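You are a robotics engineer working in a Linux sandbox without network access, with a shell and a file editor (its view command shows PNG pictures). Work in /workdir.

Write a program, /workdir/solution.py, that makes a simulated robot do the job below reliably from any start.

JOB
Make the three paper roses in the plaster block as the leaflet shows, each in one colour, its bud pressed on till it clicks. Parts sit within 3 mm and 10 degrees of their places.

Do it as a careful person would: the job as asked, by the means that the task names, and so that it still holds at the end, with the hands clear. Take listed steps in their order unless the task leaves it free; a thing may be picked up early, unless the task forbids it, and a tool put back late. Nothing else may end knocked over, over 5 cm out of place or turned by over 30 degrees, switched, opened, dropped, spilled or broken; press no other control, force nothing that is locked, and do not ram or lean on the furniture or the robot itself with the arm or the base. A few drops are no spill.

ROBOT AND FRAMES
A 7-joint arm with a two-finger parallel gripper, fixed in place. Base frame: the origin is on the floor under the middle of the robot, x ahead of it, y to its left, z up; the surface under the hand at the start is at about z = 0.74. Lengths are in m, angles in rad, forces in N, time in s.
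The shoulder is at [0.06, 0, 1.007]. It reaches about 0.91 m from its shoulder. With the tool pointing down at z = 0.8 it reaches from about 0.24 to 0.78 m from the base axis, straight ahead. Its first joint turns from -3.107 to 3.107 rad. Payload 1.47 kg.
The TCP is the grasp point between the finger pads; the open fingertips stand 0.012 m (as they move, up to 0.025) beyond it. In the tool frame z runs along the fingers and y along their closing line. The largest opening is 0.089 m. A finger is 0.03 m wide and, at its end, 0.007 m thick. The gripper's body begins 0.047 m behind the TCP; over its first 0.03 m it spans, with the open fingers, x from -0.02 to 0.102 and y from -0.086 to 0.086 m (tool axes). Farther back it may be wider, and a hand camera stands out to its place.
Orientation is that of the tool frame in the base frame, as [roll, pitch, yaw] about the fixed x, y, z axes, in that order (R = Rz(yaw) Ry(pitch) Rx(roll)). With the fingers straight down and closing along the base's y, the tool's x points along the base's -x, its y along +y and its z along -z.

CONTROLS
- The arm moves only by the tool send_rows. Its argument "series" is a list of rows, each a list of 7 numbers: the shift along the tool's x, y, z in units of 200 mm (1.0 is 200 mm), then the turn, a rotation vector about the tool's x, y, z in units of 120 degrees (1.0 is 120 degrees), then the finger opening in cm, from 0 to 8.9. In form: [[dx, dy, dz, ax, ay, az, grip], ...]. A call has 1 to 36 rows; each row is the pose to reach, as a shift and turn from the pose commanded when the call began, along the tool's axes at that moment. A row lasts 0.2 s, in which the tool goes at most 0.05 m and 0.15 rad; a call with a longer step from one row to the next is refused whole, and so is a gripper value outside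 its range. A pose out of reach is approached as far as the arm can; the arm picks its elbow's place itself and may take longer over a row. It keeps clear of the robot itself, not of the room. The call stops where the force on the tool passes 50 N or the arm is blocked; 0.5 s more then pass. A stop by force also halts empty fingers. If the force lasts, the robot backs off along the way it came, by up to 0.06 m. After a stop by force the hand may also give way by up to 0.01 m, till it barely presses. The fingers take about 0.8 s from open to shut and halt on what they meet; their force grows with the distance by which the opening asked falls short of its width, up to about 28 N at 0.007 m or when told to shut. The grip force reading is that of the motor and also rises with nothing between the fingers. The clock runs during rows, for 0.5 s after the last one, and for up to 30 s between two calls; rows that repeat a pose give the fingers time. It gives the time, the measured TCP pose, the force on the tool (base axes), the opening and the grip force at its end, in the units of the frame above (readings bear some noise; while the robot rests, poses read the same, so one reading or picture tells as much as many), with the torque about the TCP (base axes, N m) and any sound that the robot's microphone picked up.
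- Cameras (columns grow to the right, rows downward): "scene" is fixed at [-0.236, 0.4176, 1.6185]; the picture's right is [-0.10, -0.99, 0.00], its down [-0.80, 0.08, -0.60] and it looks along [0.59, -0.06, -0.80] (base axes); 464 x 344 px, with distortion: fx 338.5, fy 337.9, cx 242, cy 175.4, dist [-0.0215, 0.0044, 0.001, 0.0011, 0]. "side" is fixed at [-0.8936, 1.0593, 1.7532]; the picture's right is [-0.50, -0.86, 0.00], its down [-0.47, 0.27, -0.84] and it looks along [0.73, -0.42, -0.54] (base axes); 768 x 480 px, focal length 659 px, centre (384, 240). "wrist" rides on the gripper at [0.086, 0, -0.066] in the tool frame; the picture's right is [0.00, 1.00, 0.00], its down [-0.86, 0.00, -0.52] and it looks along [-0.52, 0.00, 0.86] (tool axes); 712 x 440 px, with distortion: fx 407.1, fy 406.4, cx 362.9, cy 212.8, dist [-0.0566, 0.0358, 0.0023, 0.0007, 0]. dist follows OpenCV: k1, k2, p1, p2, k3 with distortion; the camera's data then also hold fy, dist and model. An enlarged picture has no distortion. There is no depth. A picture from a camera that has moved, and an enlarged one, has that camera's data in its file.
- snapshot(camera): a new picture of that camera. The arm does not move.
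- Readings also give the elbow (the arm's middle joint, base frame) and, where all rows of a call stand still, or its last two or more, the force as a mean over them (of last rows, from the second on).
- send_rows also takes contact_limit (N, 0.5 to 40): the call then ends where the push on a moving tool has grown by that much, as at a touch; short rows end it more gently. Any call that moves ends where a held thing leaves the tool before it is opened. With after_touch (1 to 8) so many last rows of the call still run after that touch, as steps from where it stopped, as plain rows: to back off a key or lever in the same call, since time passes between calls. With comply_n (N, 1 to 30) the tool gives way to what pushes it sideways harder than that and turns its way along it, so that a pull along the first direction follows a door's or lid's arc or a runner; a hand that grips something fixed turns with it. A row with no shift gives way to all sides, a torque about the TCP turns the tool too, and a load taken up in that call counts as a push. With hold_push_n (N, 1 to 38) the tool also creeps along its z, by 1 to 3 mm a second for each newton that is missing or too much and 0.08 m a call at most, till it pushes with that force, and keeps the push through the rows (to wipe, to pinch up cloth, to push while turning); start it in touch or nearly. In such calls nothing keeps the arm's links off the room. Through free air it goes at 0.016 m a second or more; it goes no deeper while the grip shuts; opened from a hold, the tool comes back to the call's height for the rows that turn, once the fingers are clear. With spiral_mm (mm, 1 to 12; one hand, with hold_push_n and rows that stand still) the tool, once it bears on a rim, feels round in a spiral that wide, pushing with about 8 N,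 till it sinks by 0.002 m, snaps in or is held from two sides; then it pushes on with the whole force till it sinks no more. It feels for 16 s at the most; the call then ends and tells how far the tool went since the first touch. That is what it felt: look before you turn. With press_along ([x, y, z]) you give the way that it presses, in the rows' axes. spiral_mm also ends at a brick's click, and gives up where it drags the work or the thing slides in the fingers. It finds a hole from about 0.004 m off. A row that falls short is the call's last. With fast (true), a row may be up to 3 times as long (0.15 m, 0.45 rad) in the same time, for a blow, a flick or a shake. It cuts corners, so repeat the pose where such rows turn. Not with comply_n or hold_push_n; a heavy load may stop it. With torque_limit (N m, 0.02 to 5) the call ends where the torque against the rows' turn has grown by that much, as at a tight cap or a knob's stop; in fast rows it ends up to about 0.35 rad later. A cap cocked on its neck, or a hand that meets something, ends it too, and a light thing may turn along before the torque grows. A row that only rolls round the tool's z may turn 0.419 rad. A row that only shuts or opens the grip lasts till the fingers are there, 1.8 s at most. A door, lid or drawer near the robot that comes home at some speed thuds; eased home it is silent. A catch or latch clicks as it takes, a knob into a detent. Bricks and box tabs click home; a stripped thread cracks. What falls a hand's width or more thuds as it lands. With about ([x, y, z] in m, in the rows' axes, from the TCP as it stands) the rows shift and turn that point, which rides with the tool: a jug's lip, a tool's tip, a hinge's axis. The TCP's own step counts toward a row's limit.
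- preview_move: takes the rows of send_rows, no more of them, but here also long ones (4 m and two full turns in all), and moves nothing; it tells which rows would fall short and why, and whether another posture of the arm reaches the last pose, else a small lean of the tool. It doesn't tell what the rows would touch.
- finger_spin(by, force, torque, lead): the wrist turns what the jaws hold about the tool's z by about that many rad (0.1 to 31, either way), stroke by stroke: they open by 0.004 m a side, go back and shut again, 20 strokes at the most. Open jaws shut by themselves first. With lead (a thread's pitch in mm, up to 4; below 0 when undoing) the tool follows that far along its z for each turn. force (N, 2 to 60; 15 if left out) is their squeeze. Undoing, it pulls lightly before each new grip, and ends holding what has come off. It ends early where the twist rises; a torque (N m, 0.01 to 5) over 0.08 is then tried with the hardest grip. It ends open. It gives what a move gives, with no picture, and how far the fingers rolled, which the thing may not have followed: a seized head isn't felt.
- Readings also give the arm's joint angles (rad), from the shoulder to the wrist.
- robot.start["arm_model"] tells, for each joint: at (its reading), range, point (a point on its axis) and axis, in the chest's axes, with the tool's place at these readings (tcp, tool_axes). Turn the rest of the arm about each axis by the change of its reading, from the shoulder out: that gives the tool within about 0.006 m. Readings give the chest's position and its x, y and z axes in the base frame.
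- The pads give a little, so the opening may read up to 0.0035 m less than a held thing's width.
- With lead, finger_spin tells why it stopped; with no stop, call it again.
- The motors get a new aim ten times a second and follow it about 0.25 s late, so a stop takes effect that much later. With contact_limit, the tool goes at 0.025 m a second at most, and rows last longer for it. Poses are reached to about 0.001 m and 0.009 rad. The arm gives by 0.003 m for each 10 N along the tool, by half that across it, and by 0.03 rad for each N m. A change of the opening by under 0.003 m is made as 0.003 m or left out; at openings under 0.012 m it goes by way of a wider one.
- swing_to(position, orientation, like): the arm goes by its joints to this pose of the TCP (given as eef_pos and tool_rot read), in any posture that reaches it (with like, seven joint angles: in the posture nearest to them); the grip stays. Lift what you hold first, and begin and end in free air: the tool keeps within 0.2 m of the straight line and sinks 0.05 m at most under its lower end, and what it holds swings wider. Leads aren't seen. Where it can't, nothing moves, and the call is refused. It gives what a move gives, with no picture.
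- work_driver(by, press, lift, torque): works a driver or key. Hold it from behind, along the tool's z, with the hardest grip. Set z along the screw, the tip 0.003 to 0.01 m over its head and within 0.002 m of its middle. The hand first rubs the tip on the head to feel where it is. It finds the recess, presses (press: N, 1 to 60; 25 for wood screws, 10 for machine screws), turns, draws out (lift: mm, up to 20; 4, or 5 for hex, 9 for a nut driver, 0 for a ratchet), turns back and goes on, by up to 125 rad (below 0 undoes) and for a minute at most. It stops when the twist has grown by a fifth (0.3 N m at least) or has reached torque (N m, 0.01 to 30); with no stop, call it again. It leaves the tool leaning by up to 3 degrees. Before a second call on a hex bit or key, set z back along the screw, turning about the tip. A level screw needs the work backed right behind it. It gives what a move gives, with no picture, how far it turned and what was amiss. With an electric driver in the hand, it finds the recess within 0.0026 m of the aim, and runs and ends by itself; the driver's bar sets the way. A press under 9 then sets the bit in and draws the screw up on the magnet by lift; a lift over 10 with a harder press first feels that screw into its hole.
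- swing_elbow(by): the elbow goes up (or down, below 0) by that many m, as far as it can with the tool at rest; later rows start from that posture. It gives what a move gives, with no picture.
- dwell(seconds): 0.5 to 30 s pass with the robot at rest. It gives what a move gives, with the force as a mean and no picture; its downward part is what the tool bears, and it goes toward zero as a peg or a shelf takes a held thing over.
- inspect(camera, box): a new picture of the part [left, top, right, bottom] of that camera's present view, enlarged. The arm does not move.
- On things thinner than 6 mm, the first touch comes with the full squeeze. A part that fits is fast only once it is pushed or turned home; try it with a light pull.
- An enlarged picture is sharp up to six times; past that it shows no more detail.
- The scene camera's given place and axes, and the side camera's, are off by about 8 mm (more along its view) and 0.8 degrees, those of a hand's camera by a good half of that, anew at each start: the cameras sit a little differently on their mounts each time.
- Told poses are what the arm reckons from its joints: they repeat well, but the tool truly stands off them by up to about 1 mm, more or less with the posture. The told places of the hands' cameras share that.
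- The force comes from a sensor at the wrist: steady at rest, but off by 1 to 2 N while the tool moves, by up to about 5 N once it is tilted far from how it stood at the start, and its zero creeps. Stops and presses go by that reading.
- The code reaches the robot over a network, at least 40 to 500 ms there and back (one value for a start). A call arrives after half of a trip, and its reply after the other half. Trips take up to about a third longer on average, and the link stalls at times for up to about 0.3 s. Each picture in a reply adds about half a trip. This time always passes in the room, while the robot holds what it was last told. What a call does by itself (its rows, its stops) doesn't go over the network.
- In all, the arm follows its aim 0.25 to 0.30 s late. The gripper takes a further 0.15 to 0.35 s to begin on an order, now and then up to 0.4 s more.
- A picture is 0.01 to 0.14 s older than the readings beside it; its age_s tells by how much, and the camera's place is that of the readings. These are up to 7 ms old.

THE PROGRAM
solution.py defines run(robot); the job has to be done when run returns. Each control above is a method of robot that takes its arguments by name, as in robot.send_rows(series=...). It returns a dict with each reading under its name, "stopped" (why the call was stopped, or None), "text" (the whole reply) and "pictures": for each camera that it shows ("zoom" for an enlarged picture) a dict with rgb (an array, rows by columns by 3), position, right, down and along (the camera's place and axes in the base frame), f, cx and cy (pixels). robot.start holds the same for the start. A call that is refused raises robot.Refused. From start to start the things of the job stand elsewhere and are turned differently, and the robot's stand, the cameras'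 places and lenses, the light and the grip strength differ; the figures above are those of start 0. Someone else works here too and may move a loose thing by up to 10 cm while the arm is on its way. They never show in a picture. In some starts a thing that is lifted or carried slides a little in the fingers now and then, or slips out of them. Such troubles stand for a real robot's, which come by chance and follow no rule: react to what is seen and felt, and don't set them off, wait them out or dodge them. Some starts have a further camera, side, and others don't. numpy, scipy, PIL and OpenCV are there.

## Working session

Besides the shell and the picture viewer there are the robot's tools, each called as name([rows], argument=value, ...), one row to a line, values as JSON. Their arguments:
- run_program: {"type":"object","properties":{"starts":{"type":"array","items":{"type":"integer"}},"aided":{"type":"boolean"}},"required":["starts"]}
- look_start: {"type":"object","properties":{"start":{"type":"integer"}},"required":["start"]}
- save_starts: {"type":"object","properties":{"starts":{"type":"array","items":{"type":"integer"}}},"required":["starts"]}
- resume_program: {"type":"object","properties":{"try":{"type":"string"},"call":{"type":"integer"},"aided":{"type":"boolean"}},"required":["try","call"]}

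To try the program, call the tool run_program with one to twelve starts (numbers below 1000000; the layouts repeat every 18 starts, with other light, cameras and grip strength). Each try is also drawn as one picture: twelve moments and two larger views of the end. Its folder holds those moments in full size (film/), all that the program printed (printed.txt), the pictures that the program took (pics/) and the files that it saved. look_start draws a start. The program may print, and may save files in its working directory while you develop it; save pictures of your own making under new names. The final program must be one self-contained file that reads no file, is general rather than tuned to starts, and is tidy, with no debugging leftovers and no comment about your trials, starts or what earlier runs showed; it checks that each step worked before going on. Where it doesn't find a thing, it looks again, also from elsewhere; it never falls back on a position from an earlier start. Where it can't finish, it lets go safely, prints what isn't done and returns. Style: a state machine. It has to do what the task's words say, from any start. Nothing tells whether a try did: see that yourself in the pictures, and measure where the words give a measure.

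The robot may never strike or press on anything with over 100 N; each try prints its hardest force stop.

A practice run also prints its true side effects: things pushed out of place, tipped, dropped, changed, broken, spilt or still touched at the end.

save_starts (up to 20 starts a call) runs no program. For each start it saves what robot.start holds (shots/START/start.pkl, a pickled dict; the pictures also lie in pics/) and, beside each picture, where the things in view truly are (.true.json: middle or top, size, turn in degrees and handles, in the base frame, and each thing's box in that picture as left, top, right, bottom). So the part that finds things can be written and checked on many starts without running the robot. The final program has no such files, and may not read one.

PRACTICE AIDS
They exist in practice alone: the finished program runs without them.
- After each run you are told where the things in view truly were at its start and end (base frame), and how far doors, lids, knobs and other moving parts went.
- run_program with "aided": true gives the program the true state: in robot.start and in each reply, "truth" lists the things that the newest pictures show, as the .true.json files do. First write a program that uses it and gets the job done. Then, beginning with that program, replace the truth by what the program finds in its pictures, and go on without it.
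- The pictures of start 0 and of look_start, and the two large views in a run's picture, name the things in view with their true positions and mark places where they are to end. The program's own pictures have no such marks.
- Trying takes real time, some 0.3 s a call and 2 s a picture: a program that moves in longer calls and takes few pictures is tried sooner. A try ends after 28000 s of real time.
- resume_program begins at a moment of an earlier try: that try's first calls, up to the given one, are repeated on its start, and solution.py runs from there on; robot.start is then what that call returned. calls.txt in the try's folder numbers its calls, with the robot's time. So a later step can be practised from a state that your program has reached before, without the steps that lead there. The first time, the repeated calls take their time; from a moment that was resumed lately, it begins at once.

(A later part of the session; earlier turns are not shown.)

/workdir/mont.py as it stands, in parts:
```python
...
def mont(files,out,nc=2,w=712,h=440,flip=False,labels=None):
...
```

```bash
cd /workdir && cat src/a_core.py && cat dev_collect.py && cat mont.py
```

```text
"""Builds the three paper roses of the leaflet in the plaster block.

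The program is a state machine (class Job). It maps the bench with the hand camera, calibrates that
camera on the block's holes, and then takes the leaflet's steps in order. For each part it fits an
edge model to close pictures, plans a free grasp, measures the part in the fingers and its target,
lowers it under a force guard and looks at the result. Lengths are in mm, angles in rad.
"""
import itertools
from functools import cached_property

import cv2
import numpy as np
from scipy.optimize import least_squares
from scipy.spatial.transform import Rotation

X, Y, Z = np.eye(3)
DEG = np.pi / 180


# ---------------------------------------------------------------- geometry

def unit(v):
    v = np.asarray(v, float)
    return v / np.maximum(np.linalg.norm(v, axis=-1, keepdims=True), 1e-12)


def turn(vector):
    """Rotation matrix of a rotation vector."""
    return cv2.Rodrigues(np.asarray(vector, float))[0]


def turn_vector(R):
    return Rotation.from_matrix(R).as_rotvec()


def heading(angle):
    return np.array([np.cos(angle), np.sin(angle), 0.0])


def wrap(angle, period=2 * np.pi):
    return (angle + period / 2) % period - period / 2


def lean(axis):
    """The smallest rotation that takes z to this axis."""
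    axis = unit(axis)
    side = np.cross(Z, axis)
    return turn((unit(side) if side.any() else X) * np.arccos(np.clip(axis[2], -1, 1)))


class Pose:
    """A rigid placement: position p and axes R."""

    def __init__(self, p, R=np.eye(3)):
        self.p, self.R = np.array(p, float), np.array(R, float)

    def __mul__(self, other):
        return Pose(self.p + self.R @ other.p, self.R @ other.R)

    def __call__(self, points):
        return np.asarray(points, float) @ self.R.T + self.p

    def inverse(self):
        return Pose(-self.p @ self.R, self.R.T)

    def local(self, points):
        return (np.asarray(points, float) - self.p) @ self.R

    def shifted(self, by):
        return Pose(self.p + by, self.R)

    @property
    def axis(self):
        return self.R[:, 2]

    @property
    def tilt(self):
        return np.arccos(np.clip(self.R[2, 2], -1, 1))

    @property
    def spin(self):
        """Turn about the own axis, counted from the frame that has only been leaned."""
        x = lean(self.axis).T @ self.R[:, 0]
        return np.arctan2(x[1], x[0])


def hand_axes(camera_side, pitch=0.0):
    """Tool pointing down with its camera toward a heading; pitch swings the fingers that way too."""
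    x = heading(camera_side)
    return np.column_stack([x, np.cross(-Z, x), -Z]) @ turn(Y * pitch)


# ---------------------------------------------------------------- the arm

OPEN = 88.0


def finger_reach(opening):
    """How far the fingertips stand beyond the TCP; the linkage draws them back as they open."""
    return np.sqrt(55.0 ** 2 - ((opening - 19.0) / 2) ** 2) - 29.7


class Kinematics:
    """Forward and inverse kinematics from the robot's own arm model."""

    def __init__(self, start):
        model = start["arm_model"]
        chest = Pose(np.array(start["chest position"]) * 1000, np.array(start["chest axes"]).T)
        self.rest = np.array(model["at"])
        self.low, self.high = np.array(model["range"]).T
        self.points = chest(np.array(model["point"]) * 1000)
        self.axes = unit(np.array(model["axis"]) @ chest.R.T)
        axes = Rotation.from_matrix(chest.R @ np.array(model["tool_axes"]).T).as_matrix()
        self.tool = Pose(chest(np.array(model["tcp"]) * 1000), axes)
        self.shoulder = self.points[1]

    def forward(self, q):
        """Tool pose, and a point and the direction of each joint's axis."""
        R, p = np.eye(3), np.zeros(3)
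        points, axes = np.empty((7, 3)), np.empty((7, 3))
        for i in range(7):
            points[i], axes[i] = R @ self.points[i] + p, R @ self.axes[i]
            R = R @ turn(self.axes[i] * (q[i] - self.rest[i]))
            p = points[i] - R @ self.points[i]
        return Pose(p, R) * self.tool, points, axes

    def azimuth(self, p):
        return np.arctan2(p[1] - self.shoulder[1], p[0] - self.shoulder[0])

    def radius(self, p):
        return np.hypot(*(p - self.shoulder)[:2])

    def solve(self, goal, seed):
        """Joint angles near the seed that reach the goal with room to spare, or None."""
        q = np.array(seed, float)
        for _ in range(30):
            tool, points, axes = self.forward(q)
            miss = np.r_[goal.p - tool.p, 300 * turn_vector(goal.R @ tool.R.T)]
            if np.linalg.norm(miss) < 0.3:
                stretch = np.linalg.norm(points[5] - self.shoulder)
                roomy = np.all((q > self.low + 0.12) & (q < self.high - 0.12))
                return q if roomy and 230 < stretch < 640 else None
            J = np.vstack([np.cross(axes, tool.p - points).T, 300 * axes.T])[:, [0, 1, 3, 4, 5, 6]]
            step = np.insert(np.linalg.solve(J.T @ J + 40 * np.eye(6), J.T @ miss), 2, 0.0)
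            q += step * min(1.0, 0.5 / abs(step).max())
        return None

    def postures(self, goal):
        """The elbow-up postures that reach the goal, the least twisted one first."""
        found = []
        for side in (1, -1):
            wrist = goal.p - 246 * goal.axis
            out = heading(self.azimuth(wrist))
            forearm = unit(out - 0.5 * Z)
            across = unit(forearm - (forearm @ goal.axis) * goal.axis) * side
            wrist = wrist - 76 * across
            if np.linalg.norm(wrist - self.shoulder) > 680:
                continue
            normal = np.cross(Z, out)
            bend_axis = unit(np.cross(forearm, goal.axis)) * side
            q5 = np.arctan2(np.cross(normal, bend_axis) @ forearm, normal @ bend_axis)
            q6 = side * np.arccos(np.clip(forearm @ goal.axis, -1, 1))
            q7 = np.arctan2(-across @ goal.R[:, 1], across @ goal.R[:, 0])
            stretch = np.clip(np.linalg.norm(wrist - self.shoulder), 200, 640)
            bend = np.pi - np.arccos((298 ** 2 + 351 ** 2 - stretch ** 2) / (2 * 298 * 351)) + 0.4
            q = self.solve(goal, [self.azimuth(wrist), 1.4 - 0.65 * bend, 0, bend, q5, q6, q7])
            if q is not None and q[3] > 0.6 and abs(q[4]) < 2.3:
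                found.append(q)
        return sorted(found, key=lambda q: abs(q[4]))


class Arm:
    """Sends motions and keeps track of the pose that the robot was last told."""

    def __init__(self, robot):
        self.robot = robot
        self.kin = Kinematics(robot.start)
        self.reply = robot.start
        self.aim = self.pose
        self.grip = min(self.opening, OPEN)

    @property
    def pose(self):
        axes = Rotation.from_euler("xyz", self.reply["tool_rot"]).as_matrix()
        return Pose(np.array(self.reply["eef_pos"]) * 1000, axes)

    @property
    def joints(self):
        return np.array(self.reply["joint angles"])

    @property
    def opening(self):
        return self.reply["grip_width"] * 1000

    @property
    def force(self):
        return np.array(self.reply["ft_force"])

    def move(self, goal, step=35.0, rest=0, **guard):
        """Straight move in steps of so many mm per row. True if it ran to its end."""
        shift = self.aim.local(goal.p)
        spin = turn_vector(self.aim.R.T @ goal.R)
        count = int(max(1, np.ceil(np.linalg.norm(shift) / step), np.ceil(np.linalg.norm(spin) / 0.12)))
        count = min(count, 36 - rest)
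        rows = [[*(shift * k / count / 200), *(spin * k / count / (120 * DEG)), self.grip / 10]
                for k in [*range(1, count + 1), *[count] * rest]]
        start = self.aim
        self.reply = self.robot.send_rows(series=[[float(v) for v in row] for row in rows], **guard)
        self.aim = goal
        if self.reply["stopped"]:
            way = goal.p - start.p
            part = np.clip((self.pose.p - start.p) @ way / max(way @ way, 1e-6), 0, 1)
            self.aim = Pose(start.p + part * way, start.R @ turn(spin * part))
        missed = self._resync()
        return not (self.reply["stopped"] or missed)

    def swing(self, goal, joints):
        """Move by the joints to a pose in a chosen posture. True if it got there."""
        angles = Rotation.from_matrix(goal.R).as_euler("xyz")
        try:
            self.reply = self.robot.swing_to(position=(goal.p / 1000).tolist(), orientation=angles.tolist(),
                                             like=[float(v) for v in joints])
        except self.robot.Refused:
            return False
        self.aim = goal
        return not (self._resync() or self.reply["stopped"])

        self.grip = float(np.clip(opening, 0, OPEN))
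        self.move(self.aim, rest=2)

    def _resync(self):
        """Adopts the measured pose where the arm has clearly not followed its aim."""
        pose = self.pose
        missed = (np.linalg.norm(pose.p - self.aim.p) > 3
                  or np.linalg.norm(turn_vector(pose.R @ self.aim.R.T)) > 0.03)
        if missed:
            self.aim = pose
        return missed


# ---------------------------------------------------------------- the hand camera

CAMERA = Pose([86.3, 0, -65.9], np.column_stack([Y, unit([-0.856, 0, -0.517]), unit([-0.517, 0, 0.856])]))
NADIR = np.arctan2(0.517, 0.856)


class View:
    """An undistorted picture of the hand camera with the tool pose that it was taken from."""

    def __init__(self, eye, picture, tcp, opening):
        self.eye, self.opening = eye, opening
        self.f = picture["f"]
        self.centre = np.array([picture["cx"], picture["cy"]], float)
        self.rgb = picture["rgb"]
        self.size = np.array(self.rgb.shape[1::-1])
        if "dist" in picture:
            lens = np.array([[self.f, 0, picture["cx"]], [0, picture["fy"], picture["cy"]], [0, 0, 1]])
            ideal = lens.copy()
            ideal[1, 1] = self.f
            maps = cv2.initUndistortRectifyMap(lens, np.array(picture["dist"], float), None, ideal,
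                                               tuple(self.size), cv2.CV_32FC1)
            self.rgb = cv2.remap(self.rgb, *maps, cv2.INTER_CUBIC, borderMode=cv2.BORDER_REPLICATE)
        axes = np.column_stack([picture["right"], picture["down"], picture["along"]])
        self.tool = Pose(tcp, Rotation.from_matrix(axes @ CAMERA.R.T).as_matrix())

    @property
    def camera(self):
        return self.tool * self.eye.mount

    def project(self, points, camera=None):
        d = (camera or self.camera).local(points)
        return self.centre + self.f * d[..., :2] / np.maximum(d[..., 2:], 1.0)

    def rays(self, pixels):
        d = (np.asarray(pixels, float) - self.centre) / self.f
        return unit(np.concatenate([d, np.ones_like(d[..., :1])], -1) @ self.camera.R.T)

    def on_plane(self, pixels, height):
        rays, eye = self.rays(pixels), self.camera.p
        return eye + rays * (height - eye[2]) / np.minimum(rays[..., 2:], -1e-3)

    def scale(self, point):
        """Pixels per mm at this point."""
        return self.f / max(self.camera.local(point)[2], 1.0)

    def contains(self, pixels, margin=0):
        return np.all((pixels >= margin) & (pixels <= self.size - 1 - margin), axis=-1)

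    def sample(self, image, pixels, outside=0):
        """Nearest values of an image of this view."""
        index = np.clip(np.rint(pixels), 0, self.size - 1).astype(int)
        return np.where(self.contains(pixels), image[index[..., 1], index[..., 0]], outside)

    @cached_property
    def logs(self):
        """Smoothed logarithm of the colours: its gradient hardly depends on the exposure."""
        return cv2.GaussianBlur(np.log(self.rgb.astype(np.float32) + 20), (0, 0), 0.9)

    @cached_property
    def fingers(self):
        """Mask of the pixels that the gripper covers."""
        mask = np.zeros(self.rgb.shape[:2], np.uint8)
        half, tip = self.opening / 2, finger_reach(self.opening)
        boxes = [((-16, 16.5), (half - 0.6, half + 8.5), (tip - 45, tip + 1)),
                 ((-12, 13), (half, half + 18), (tip - 45, tip - 14)),
                 ((-16, 16), (half, half + 42), (tip - 65, tip - 30))]
        for box, side in itertools.product(boxes, (1, -1)):
            corners = np.array(list(itertools.product(*box))) * [1, side, 1]
            cv2.fillConvexPoly(mask, cv2.convexHull(np.int32(self.project(self.tool(corners)))), 1)
        return mask.astype(bool)

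    @cached_property
    def classes(self):
        return classify(self.rgb, self.eye.white, self.fingers)


class Eye:
    """Takes pictures with the hand camera and holds its calibration."""

    def __init__(self, arm):
        self.arm = arm
        self.mount = CAMERA
        self.white = np.ones(3)
        self.lens = arm.robot.start["pictures"].get("wrist")

    def _view(self, picture):
        return View(self, picture, self.arm.pose.p, self.arm.opening)

    def wide(self):
        self.lens = self.arm.robot.snapshot(camera="wrist")["pictures"]["wrist"]
        return self._view(self.lens)

    def close(self, centre, radius):
        """Enlarged picture of a ball round a point."""
        lens = self.lens
        size = np.array(lens["rgb"].shape[1::-1])
        d = (self.arm.pose * self.mount).local(centre)
        half = np.clip(lens["f"] * radius / max(d[2], 40.0), 36, size[1] / 2 - 1)
        half = np.array([max(half, 59), half])
        middle = np.clip([lens["cx"], lens["cy"]] + lens["f"] * d[:2] / max(d[2], 40.0), half, size - half)
        box = [int(v) for v in np.r_[middle - half, middle + half]]
        return self._view(self.arm.robot.inspect(camera="wrist", box=box)["pictures"]["zoom"])

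    def facing(self, point, axes, distance, offset=(0.0, 0.0)):
        """Tool pose from which the point is seen at this depth, offset (mm) right and down."""
        return Pose(point - axes @ self.mount([*offset, distance]), axes)

import pickle,time
def dump(store,name,v,**kw):
    store[name]=dict(png=cv2.imencode('.png',v.rgb)[1],f=v.f,c=v.centre,p=v.tool.p,R=v.tool.R,opening=v.opening,**kw)
def run(robot):
    t0=time.time()
    arm=Arm(robot); eye=Eye(arm); kin=arm.kin; store={}; truth={}
    def tr(r):
        for t in r.get('truth',[]): truth[(t['name'],tuple(t['centre']))]=t
    tr(robot.start)
    def go(g,tag=''):
        qs=kin.postures(g)
        if not qs: print('no ik',tag); return False
        ok=arm.swing(g,qs[0])
        if not ok: print('swing failed',tag,qs[0],arm.reply['stopped'])
        elif abs(arm.joints-qs[0]).max()>0.1: print('other posture',tag,qs[0],arm.joints)
        return ok
    arm.move(Pose([*arm.aim.p[:2],1090],arm.aim.R))
    for i,az in enumerate(np.arange(-78,118,13)*DEG):
        P=kin.shoulder*[1,1,0]+heading(az)*530+Z*740
        g=eye.facing(P,hand_axes(az+np.pi/2,23*DEG),450,(0,-62))
        if i==0: go(g,'survey')
        else: arm.move(g,rest=1)
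        dump(store,f'survey{i}',eye.wide()); tr(arm.reply)
    print('survey',arm.reply['clock'],time.time()-t0,arm.joints,arm.aim.p)
    b=[t for t in truth.values() if 'block' in t['name']][0]; B=np.array(b['centre'])*1000+Z*25; az=kin.azimuth(B)
    go(Pose(B+Z*290,hand_axes(az+np.pi/2)))
    for i,(side,pitch,d) in enumerate([(90,31,300),(90,0,160),(135,-10,230),(180,31,170),(180,0,300),(225,-10,230),(270,0,160),(270,31,300)]):
        if go(eye.facing(B,hand_axes(az+side*DEG,pitch*DEG),d),'cal'): dump(store,f'cal{i}',eye.wide()); tr(arm.reply)
    print('cal',arm.reply['clock'],time.time()-t0)
    things=sorted([t for t in truth.values() if 'block' not in t['name']],key=lambda t:kin.azimuth(np.array(t['centre'])*1000))
    for i,t in enumerate(things):
        if 'calyx' in t['name'] and i%3: continue
        P=np.array(t['centre'])*1000; az=kin.azimuth(P); stem='stem' in t['name']
        R=hand_axes(az+np.pi if 0 else az,NADIR+(0 if kin.radius(P)<700 else .2)-(.2 if stem else 0))
        g=eye.facing(P,R,290 if stem else 260,(55,-25))
        if go(g,t['name']):
            dump(store,f'part{i}a',eye.close(P,75 if stem else 62),truth=t)
            arm.move(g.shifted(R[:,1]*110),rest=1); dump(store,f'part{i}b',eye.close(P,75 if stem else 62),truth=t)
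    print('parts',arm.reply['clock'],time.time()-t0)
    store['truth']=list(truth.values())
    pickle.dump(store,open('store.pkl','wb'))
import cv2,numpy as np,sys
def mont(files,out,nc=2,w=712,h=440,flip=False,labels=None):
    ims=[]
    for k,f in enumerate(files):
        im=cv2.imread(f) if isinstance(f,str) else f
        if flip: im=im[::-1,::-1]
        s=min(w/im.shape[1],h/im.shape[0])
        im=cv2.resize(im,None,fx=s,fy=s,interpolation=cv2.INTER_AREA if s<1 else cv2.INTER_CUBIC)[:h,:w]
        c=np.zeros((h,w,3),np.uint8); c[:im.shape[0],:im.shape[1]]=im
        lab=labels[k] if labels else (f.split('/')[-1][:-4] if isinstance(f,str) else '')
        cv2.putText(c,lab,(4,16),0,0.5,(0,255,255),1)
        ims.append(c)
    while len(ims)%nc: ims.append(np.zeros((h,w,3),np.uint8))
    cv2.imwrite(out,np.vstack([np.hstack(ims[i:i+nc]) for i in range(0,len(ims),nc)]))
if __name__=='__main__':
    mont(sys.argv[5:],sys.argv[1],int(sys.argv[2]),int(sys.argv[3]),int(sys.argv[4]))
```

```bash
cd /workdir && cat runs/009_start0/printed.txt | head -50; cat > look.py <<'EOF'
import pickle,cv2,numpy as np,sys
from mont import mont
s=pickle.load(open(f'runs/009_start{sys.argv[1]}/store.pkl','rb'))
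ks=[k for k in s if k.startswith(sys.argv[2])]
ims=[cv2.imdecode(s[k]['png'],1)[...,::-1].copy() for k in ks]
mont(ims,'v/a.png',int(sys.argv[3]),int(sys.argv[4]),int(sys.argv[5]),labels=ks)
EOF
python3 look.py 0 survey 4 480 297
```

```text
survey 33.0 49.288856983184814 [ 0.895  0.517  1.236  1.37  -0.087  1.567 -1.534] [-134.69751907  495.67861248 1099.86400245]
other posture cal [ 0.96349257  0.13189692  0.          2.07468937 -0.18550641  0.83563102
 -2.11544343] [ 0.84   0.136  0.129  2.07  -0.211  0.843 -2.096]
no ik cal
no ik cal
cal 51.6 72.00355195999146
other posture pink small petal ring [ 0.16224939 -0.01563091  0.          2.4550968  -0.27784863  0.16683636
  0.34983426] [ 0.368 -0.016 -0.206  2.457 -0.293  0.164  0.363]
no ik red medium petal ring
no ik cream medium petal ring
other posture pink large petal ring [ 0.44577663  0.04598727  0.          2.37861688 -0.25449036  0.181108
  0.32582069] [ 0.548  0.045 -0.099  2.381 -0.236  0.176  0.311]
parts 97.0 129.10664439201355
```

View /workdir/v/a.png

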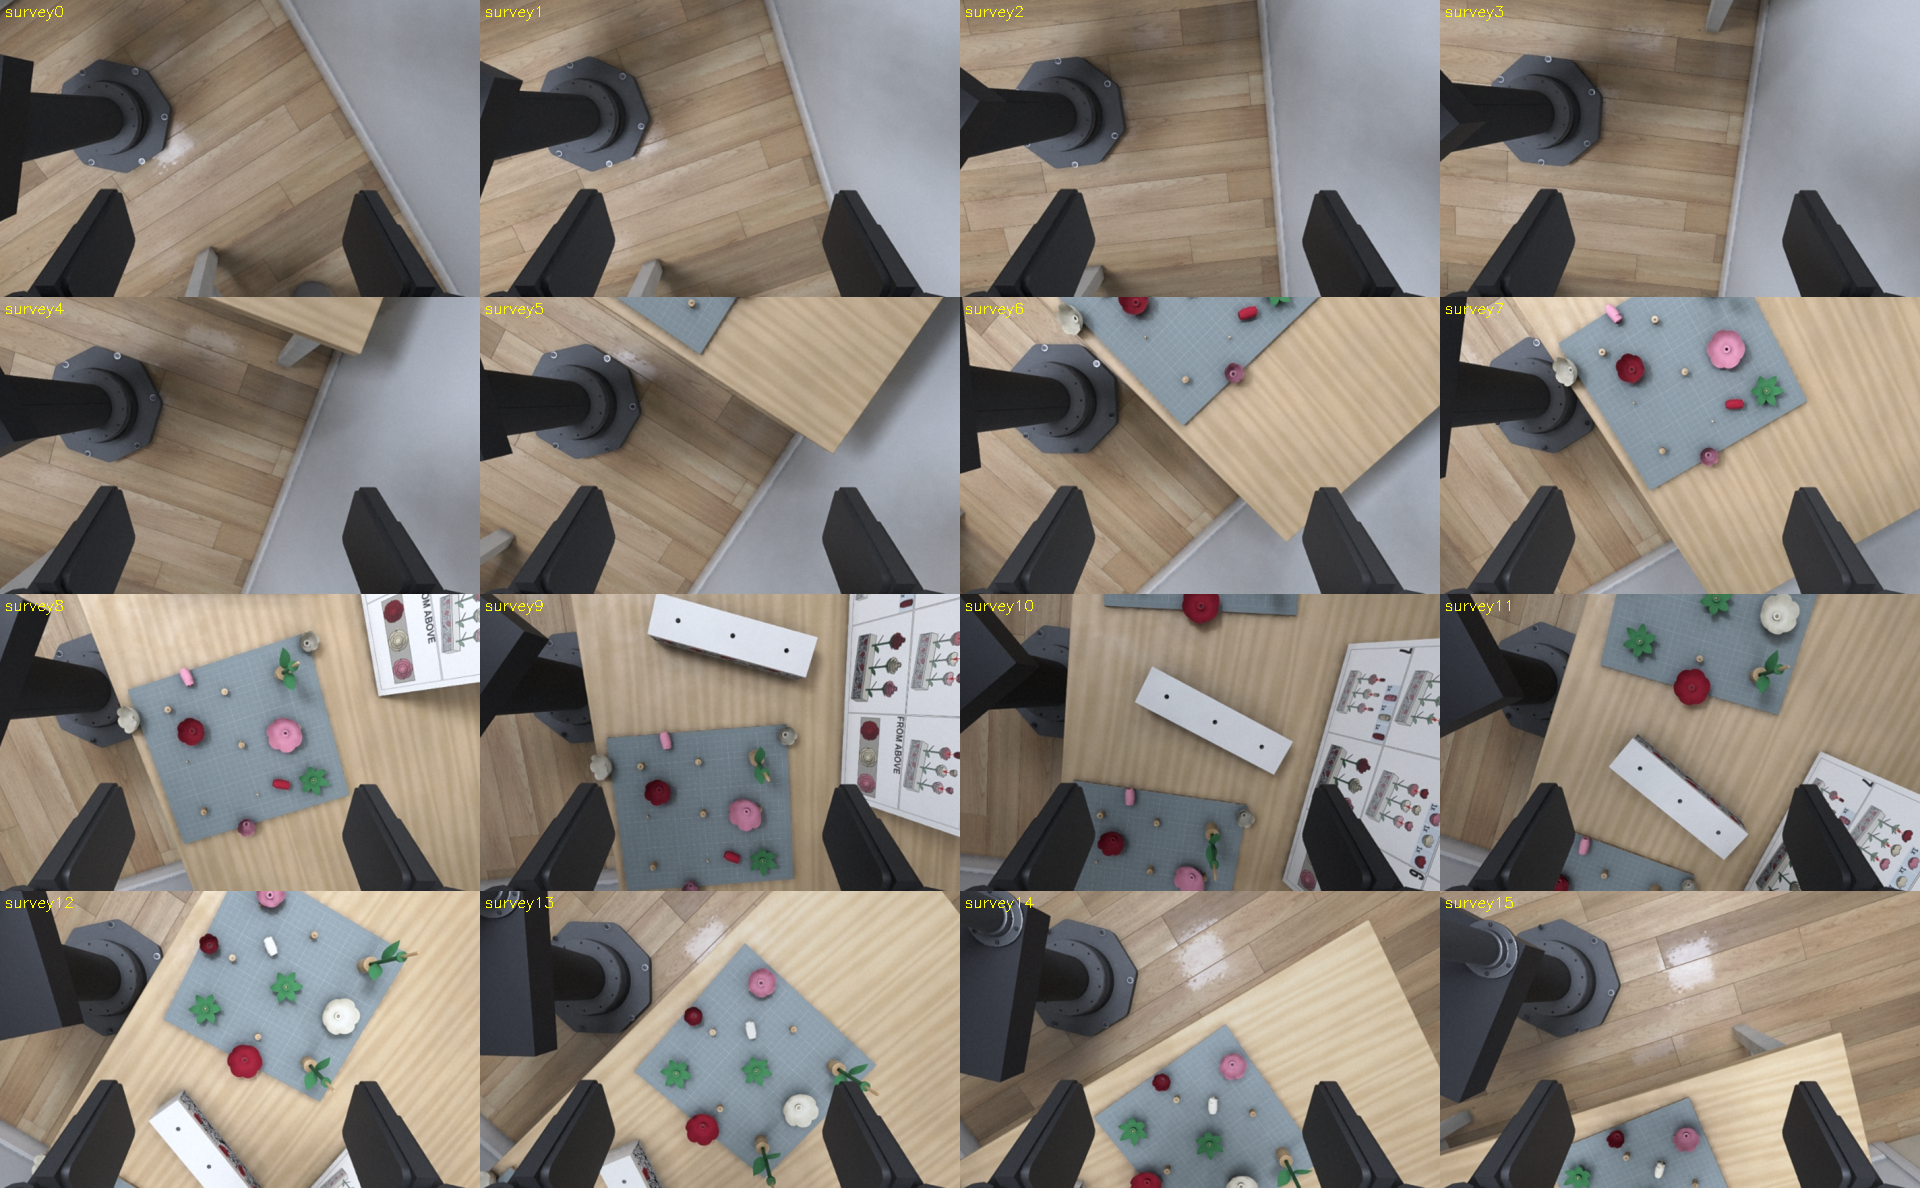

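View /workdir/v/row0.png

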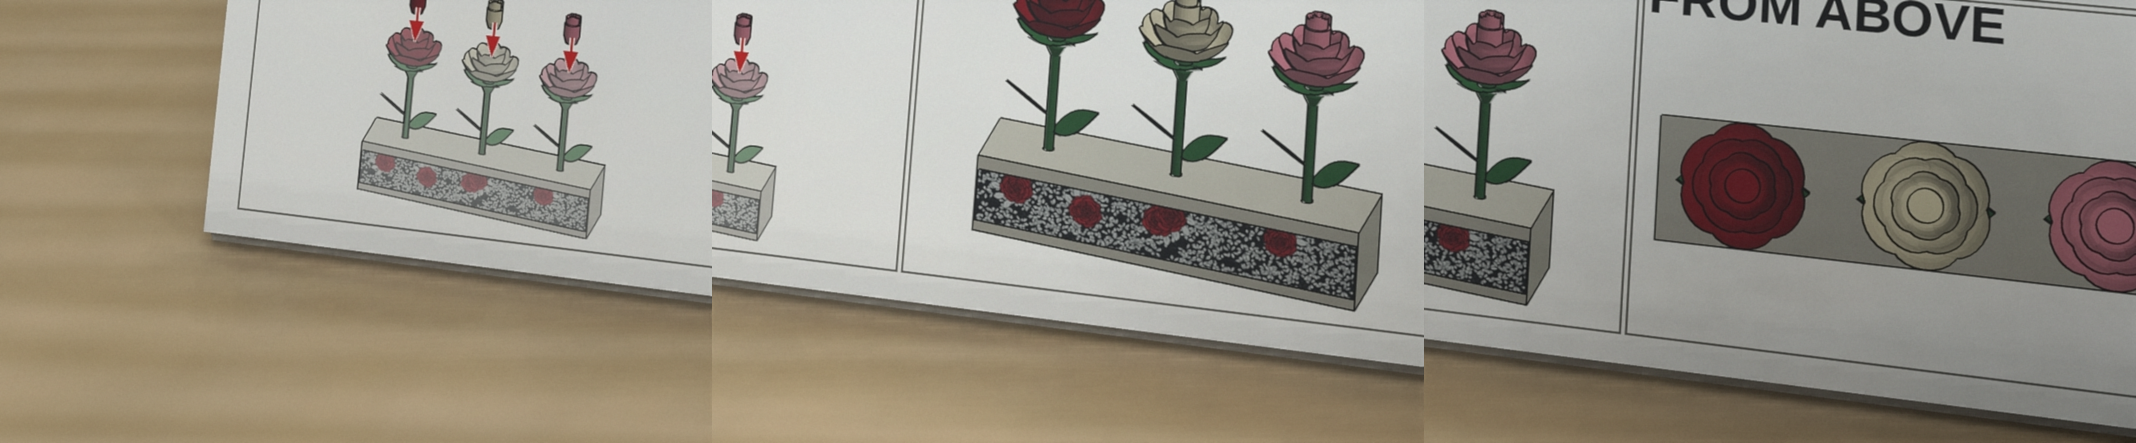

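```bash
cd /workdir && python3 -c "
import cv2
im=cv2.imread('v/row0.png'); c=im[110:300,1660:2136]
c=cv2.resize(c,None,fx=4,fy=4,interpolation=cv2.INTER_CUBIC); c=cv2.convertScaleAbs(c,alpha=1.7)
cv2.imwrite('v/a.png',c)"; cat start0/pics/000_scene.true.json 2>/dev/null | head -60; ls start0/pics shots/0/pics
```

```text
shots/0/pics:
000_scene.json
000_scene.png
000_scene.true.json
000_side.json
000_side.png
000_side.true.json
000_wrist.json
000_wrist.png
000_wrist.true.json

start0/pics:
000_scene.json
000_scene.png
000_side.json
000_side.png
000_wrist.json
000_wrist.png
```

View /workdir/v/a.png

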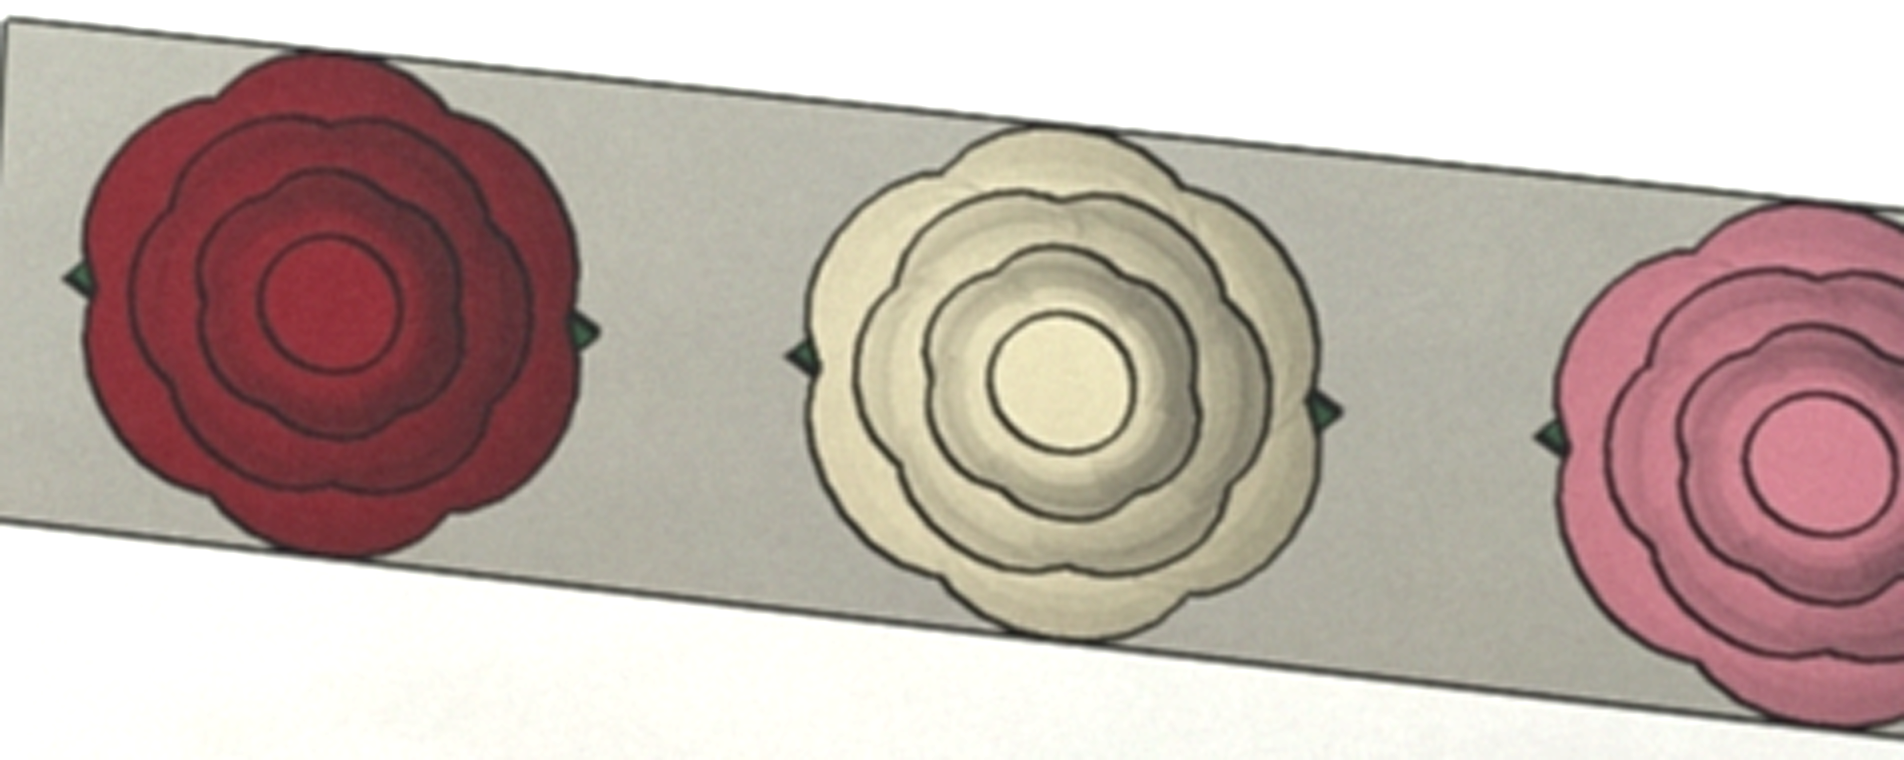

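View /workdir/start0/pics/000_side.png

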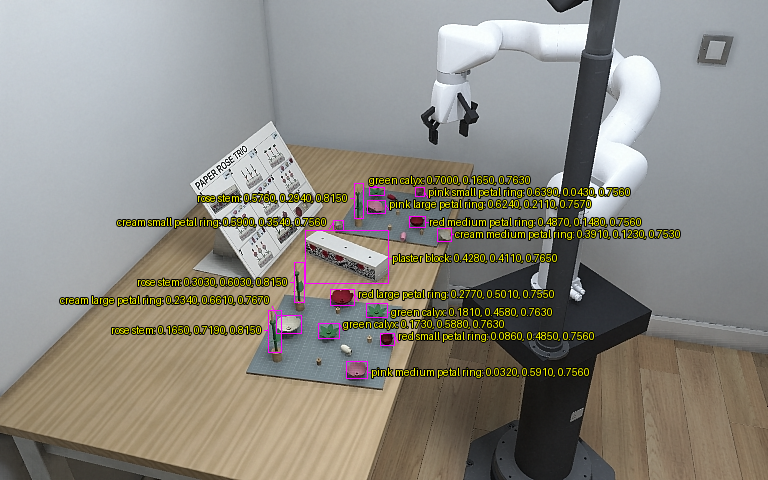

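```bash
cd /workdir && python3 -c "
import json
for s in range(18):
    T={}
    for c in ('scene','side','wrist'):
        try: j=json.load(open(f'shots/{s}/pics/000_{c}.true.json'))
        except Exception as e: continue
        if s==0 and c=='scene': print(json.dumps(j)[:900])
        for t in (j if isinstance(j,list) else j.get('things',[])):
            T[t['name']]=t
    b=[t for n,t in T.items() if 'block' in n]
    print(s,[{k:v for k,v in t.items() if k not in ('box',)} for t in b])
"; cat shape0.py shape1.py
```

```text
{"time_s": 0.0, "things": [{"name": "plaster block", "centre": [0.428, 0.411, 0.765], "size": [0.236, 0.058, 0.05], "yaw": 25.0, "tilt": 0, "foot_top_z": [0.74, 0.79], "box": [190, 140, 242, 207]}, {"name": "rose stem", "centre": [0.165, 0.719, 0.815], "size": [0.06, 0.017, 0.139], "yaw": -40.0, "tilt": 0, "foot_top_z": [0.746, 0.885], "box": [91, 238, 110, 260]}, {"name": "green calyx", "centre": [0.173, 0.588, 0.763], "size": [0.053, 0.047, 0.01], "yaw": -40.0, "tilt": 0, "foot_top_z": [0.758, 0.768], "box": [146, 244, 165, 259]}, {"name": "red large petal ring", "centre": [0.277, 0.501, 0.755], "size": [0.056, 0.054, 0.018], "yaw": -171.0, "tilt": 0, "foot_top_z": [0.746, 0.764], "box": [178, 207, 198, 224]}, {"name": "red medium petal ring", "centre": [0.487, 0.148, 0.756], "size": [0.043, 0.042, 0.02], "yaw": -3.0, "tilt": 0, "foot_top_z": [0.746, 0.766], "box": [287, 146, 299, 157]
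0 [{'name': 'plaster block', 'centre': [0.428, 0.411, 0.765], 'size': [0.236, 0.058, 0.05], 'yaw': 25.0, 'tilt': 0, 'foot_top_z': [0.74, 0.79]}]
1 [{'name': 'plaster block', 'centre': [0.421, 0.383, 0.765], 'size': [0.236, 0.058, 0.05], 'yaw': 83.0, 'tilt': 0, 'foot_top_z': [0.74, 0.79]}]
2 [{'name': 'plaster block', 'centre': [0.486, -0.044, 0.765], 'size': [0.236, 0.058, 0.05], 'yaw': 18.0, 'tilt': 0, 'foot_top_z': [0.74, 0.79]}]
3 [{'name': 'plaster block', 'centre': [0.438, 0.327, 0.765], 'size': [0.236, 0.058, 0.05], 'yaw': 17.0, 'tilt': 0, 'foot_top_z': [0.74, 0.79]}]
4 [{'name': 'plaster block', 'centre': [0.517, 0.006, 0.765], 'size': [0.236, 0.058, 0.05], 'yaw': -136.0, 'tilt': 0, 'foot_top_z': [0.74, 0.79]}]
5 [{'name': 'plaster block', 'centre': [0.478, 0.08, 0.765], 'size': [0.236, 0.058, 0.05], 'yaw': -155.0, 'tilt': 0, 'foot_top_z': [0.74, 0.79]}]
6 [{'name': 'plaster block', 'centre': [0.495, -0.036, 0.765], 'size': [0.236, 0.058, 0.05], 'yaw': 152.0, 'tilt': 0, 'foot_top_z': [0.74, 0.79]}]
7 [{'name': 'plaster block', 'centre': [0.365, 0.428, 0.765], 'size': [0.236, 0.058, 0.05], 'yaw': -157.0, 'tilt': 0, 'foot_top_z': [0.74, 0.79]}]
8 [{'name': 'plaster block', 'centre': [0.491, -0.032, 0.765], 'size': [0.236, 0.058, 0.05], 'yaw': -7.0, 'tilt': 0, 'foot_top_z': [0.74, 0.79]}]
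9 [{'name': 'plaster block', 'centre': [0.465, 0.046, 0.765], 'size': [0.236, 0.058, 0.05], 'yaw': -71.0, 'tilt': 0, 'foot_top_z': [0.74, 0.79]}]
10 [{'name': 'plaster block', 'centre': [0.526, 0.109, 0.765], 'size': [0.236, 0.058, 0.05], 'yaw': -111.0, 'tilt': 0, 'foot_top_z': [0.74, 0.79]}]
11 [{'name': 'plaster block', 'centre': [0.464, 0.374, 0.765], 'size': [0.236, 0.058, 0.05], 'yaw': 69.0, 'tilt': 0, 'foot_top_z': [0.74, 0.79]}]
12 [{'name': 'plaster block', 'centre': [0.428, 0.384, 0.765], 'size': [0.236, 0.058, 0.05], 'yaw': -103.0, 'tilt': 0, 'foot_top_z': [0.74, 0.79]}]
13 [{'name': 'plaster block', 'centre': [0.469, 0.003, 0.765], 'size': [0.236, 0.058, 0.05], 'yaw': -40.0, 'tilt': 0, 'foot_top_z': [0.74, 0.79]}]
14 [{'name': 'plaster block', 'centre': [0.434, -0.057, 0.765], 'size': [0.236, 0.058, 0.05], 'yaw': 4.0, 'tilt': 0, 'foot_top_z': [0.74, 0.79]}]
15 [{'name': 'plaster block', 'centre': [0.354, 0.404, 0.765], 'size': [0.236, 0.058, 0.05], 'yaw': 172.0, 'tilt': 0, 'foot_top_z': [0.74, 0.79]}]
16 [{'name': 'plaster block', 'centre': [0.467, 0.263, 0.765], 'size': [0.236, 0.058, 0.05], 'yaw': 68.0, 'tilt': 0, 'foot_top_z': [0.74, 0.79]}]
17 [{'name': 'plaster block', 'centre': [0.497, 0.092, 0.765], 'size': [0.236, 0.058, 0.05], 'yaw': 32.0, 'tilt': 0, 'foot_top_z': [0.74, 0.79]}]
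import pickle,numpy as np,cv2,sys
from scipy.optimize import least_squares
from scipy.spatial.transform import Rotation as Rot
from scipy.ndimage import map_coordinates
from mont import mont
np.set_printoptions(precision=2,suppress=True,linewidth=200)
A0=np.array([[0,1,0],[-0.856,0,-0.517],[-0.517,0,0.856]]); A0/=np.linalg.norm(A0,axis=1)[:,None]
HE=np.array([-2.173,5.558,4.809,-2.784,-1.352,4.795])
class V:
    def __init__(s,fn):
        d=pickle.load(open(fn,'rb')); pic=d['pic']; s.name=fn
        A=np.array([pic['right'],pic['down'],pic['along']]); s.Rt=Rc=A.T@A0; s.p=d['p']*1000
        s.C=s.p+Rc@(np.array([86.3,0,-65.9])+HE[:3]); s.A=A0@(Rc@Rot.from_rotvec(HE[3:]*1e-3).as_matrix()).T
        s.f,s.c=pic['f'],np.array([pic['cx'],pic['cy']]); s.rgb=pic['rgb']
        s.L=cv2.GaussianBlur(np.log(s.rgb.astype(np.float32)+12),(0,0),0.8)
    def proj(s,P):
        d=(P-s.C)@s.A.T; return s.c+s.f*d[...,:2]/d[...,2:]
    def ray(s,uv):
        d=np.r_[(np.array(uv)-s.c)/s.f,1]@s.A; return d/np.linalg.norm(d)
def search(v,uv,n,rng):
    t=np.c_[-n[:,1],n[:,0]]; s=np.arange(-rng-1,rng+1.01,0.5)
    G=uv[:,None,None]+s[None,:,None,None]*n[:,None,None]+np.array([-2,0,2])[None,None,:,None]*t[:,None,None]
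    G=G.astype(np.float32).reshape(len(uv),-1,2)
    I=cv2.remap(v.L,G[...,0],G[...,1],cv2.INTER_LINEAR,borderMode=cv2.BORDER_REPLICATE).reshape(len(uv),len(s),3,3).mean(2)
    g=np.linalg.norm(I[:,2:]-I[:,:-2],axis=2); s=s[1:-1]
    pk=(g[:,1:-1]>=g[:,2:])&(g[:,1:-1]>=g[:,:-2])
    sc=np.sqrt(g[:,1:-1])*pk*np.exp(-0.5*(s[1:-1]/rng)**2); k=sc.argmax(1)+1; i=np.arange(len(uv))
    a,b,c=g[i,k-1],g[i,k],g[i,k+1]; off=s[k]+0.25*(a-c)/np.minimum(a-2*b+c,-1e-9)
    h,w=v.L.shape[:2]
    ok=(b>0.025)&(sc.max(1)>0)&(uv[:,0]>3)&(uv[:,0]<w-4)&(uv[:,1]>3)&(uv[:,1]<h-4)
    return off,ok
def circ(r,z,n=32):
    a=np.arange(n)*2*np.pi/n; return np.c_[r*np.cos(a),r*np.sin(a),np.full(n,z)],np.c_[-np.sin(a),np.cos(a),0*a]
from shape0 import *
kind=sys.argv[1]
a4,a8='runs/004_start2/','runs/008_start2/'
Z=np.array([0,0,1.])
# (file, centre or None, yaw)
SET={'L':[(a4+'cl_top',(535,266,758),-95),(a4+'cl_side',(535,266,758),-95),(a4+'pl_side',(402,-405,746),-175),(a8+'l_notch',18-8+22.8,90),(a8+'l_petal',18-8+22.8,90)],
 'M':[(a4+'cm_top',(297,-267,746),-8),(a4+'cm_side',(297,-267,746),-8),(a8+'m_notch',20-8+24,-8),(a8+'m_petal',20-8+24,-8)],
 'S':[(a4+'rs_top',(312,397,746),-34),(a4+'rs_side',(312,397,746),-34),(a4+'cs_side',(400,-325,746),-162),(a8+'s_notch',20-8+25,-34),(a8+'s_petal',20-8+25,-34)],
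 'C':[(a4+'calyx_top',(440,274,758),-95),(a4+'calyx_side',(440,274,758),-95),(a8+'cal_flat',10-7+23.3,-95),(a8+'cal_tip',10-7+22.5,-95)]}[kind]
U=np.linspace(-1,1,13)
if kind=='C':
    U=np.linspace(0,1,8)
    r0=26.6-U*14; w0=np.array([0,3,5.1,6.4,7,7.1,6.8,6]); z0=10-9*(1-(1-U)**1.8)
    S0=np.r_[r0,w0,z0]
    def rim(S):
        r,w,z=S.reshape(3,-1); w=w*(U>0); a=np.arcsin(w/r); P=np.c_[r*np.cos(a),r*np.sin(a),z]
        return np.r_[P[:0:-1]*[1,-1,1],P]
    prof=np.array([[5.5,.5],[12,1.2],[17,3],[22,6],[26.6,10]])
else:
    R,H,rc,zc={'L':(28,18,23.3,10.5),'M':(21.5,20,18.6,11.5),'S':(14.5,20,13.3,12.5)}[kind]
    q=0.65*U**2+0.35*U**4
    S0=np.r_[R-(R-rc)*q,H-(H-zc)*q,40]
    def rim(S):
        r,z=S[:-1].reshape(2,-1); a=np.radians(S[-1])*U; return np.c_[r*np.cos(a),r*np.sin(a),z]
    t=np.linspace(0,1,12); pw={'L':2.1,'M':2.6,'S':4}[kind]; prof=np.c_[5.5+(R-5.5)*t**0.6,H*(t**0.6)**(pw*0.85)]
HUB=[5.5,2.6,5.0]
def points(S,hub):
    P=rim(S); a,b=P[:-1],P[1:]; Q=np.concatenate([a+(b-a)*f for f in (.25,.75)]); T=np.r_[b-a,b-a]
    Rs=Rot.from_euler('z',np.arange(6)*60,degrees=True).as_matrix()
    Q=np.concatenate([Q@M.T for M in Rs]); T=np.concatenate([T@M.T for M in Rs])
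    h1,h2=circ(hub[0],hub[2]),circ(hub[1],hub[2],20)
    return np.r_[Q,h1[0],h2[0]],np.r_[T,h1[1],h2[1]]
def visible(v,Rm,c,P,S):
    C=(v.C-c)@Rm; d=C-P; d/=np.linalg.norm(d,axis=1)[:,None]
    X=P[:,None]+np.arange(3,60,0.7)[None,:,None]*d[:,None]
    r=np.hypot(X[...,0],X[...,1]); ph=(np.arctan2(X[...,1],X[...,0])+np.pi/6)%(np.pi/3)-np.pi/6
    Rm_=rim(S); zr=np.interp(ph,np.maximum.accumulate(np.arctan2(Rm_[:,1],Rm_[:,0])),Rm_[:,2])
    s=r>np.interp(X[...,2],prof[:,1],prof[:,0])
    hid=((s[:,1:]!=s[:,:-1])&(X[:,1:,2]<zr[:,1:]+0.5)).any(1)
    ph=(np.arctan2(P[:,1],P[:,0]))
    return ~hid
views=[V(s[0]+'.pkl') for s in SET]; poses=[]
for v,s in zip(views,SET):
    c=np.array(s[1],float) if np.ndim(s[1]) else v.p-Z*s[1]
    poses.append(np.r_[c,0,0,np.radians(s[2])])
poses=np.array(poses); S=S0.copy(); hub=np.array(HUB)
def RM(p): return (Rot.from_rotvec([p[3],p[4],0])*Rot.from_rotvec([0,0,p[5]])).as_matrix()
pose0=poses.copy()
for it,mm in enumerate([1.5,1.5,1.2,1,1,.8,.6,.5,.4,.3,.3,.3]):
    P,T=points(S,hub); obs=[]
    for v,p in zip(views,poses):
        M=RM(p); W=P@M.T+p[:3]; uv=v.proj(W); t=v.proj(W+0.01*T@M.T)-uv; n=np.c_[t[:,1],-t[:,0]]; n/=np.linalg.norm(n,axis=1)[:,None]
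        sc=v.f/np.linalg.norm(p[:3]-v.C); off,ok=search(v,uv,n,np.ceil(mm*sc)); ok&=visible(v,M,p[:3],P,S)
        obs.append((ok,uv+n*off[:,None],n,sc))
    def res(x):
        ps=x[:poses.size].reshape(-1,6); S_=x[poses.size:-3]; P,_=points(S_,x[-3:]); out=[]
        for v,p,(ok,e,n,sc) in zip(views,ps,obs): out.append(((v.proj(P@RM(p).T+p[:3])-e)*n).sum(1)[ok]/sc)
        dS=S_-S0
        out+=[dS*(0.02 if it>1 else 3),np.diff(dS[:len(U)*2].reshape(2,-1),2).ravel()*0.1,(x[-3:]-HUB)*[.05,.05,.5]]
        for p,p0,s in zip(ps,pose0,SET):
            out.append((p-p0)*([.1,.1,.6,30,30,3] if np.ndim(s[1]) else [.02,.02,.02,1,1,.1]))
        return np.concatenate(out)
    x=least_squares(res,np.r_[poses.ravel(),S,hub],loss='cauchy',f_scale=mm/4,max_nfev=8).x
    poses=x[:poses.size].reshape(-1,6); S=x[poses.size:-3]; hub=x[-3:]
r=res(x); print('med',np.median(abs(r))); print((poses-pose0)*[1,1,1,57,57,57]); print('hub',hub); print(repr(S))
np.save(f'shape_{kind}.npy',S); np.save(f'poses_{kind}.npy',poses)
ims=[];P,T=points(S,hub)
for v,p,o in zip(views,poses,obs):
    im=np.clip(255*(v.rgb/255.)**0.6,0,255).astype(np.uint8)[...,::-1].copy()
    for q,k in zip(v.proj(P@RM(p).T+p[:3]),o[0]): cv2.circle(im,tuple(np.int32(q*8)),12,(0,255,255) if k else (255,0,0),-1,cv2.LINE_AA,3)
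    ims.append(im)
mont(ims[:2]+ims[-2:],f'v/fit{kind}.png',2,600,372)
```

```bash
cd /workdir && python3 look.py 0 part 6 330 205 && cp v/a.png v/b.png && python3 look.py 7 part 6 330 205 && cp v/a.png v/c.png && python3 look.py 9 part 6 330 205 && cp v/a.png v/d.png && python3 look.py 11 part 6 330 205
```

```text
(no output)
```

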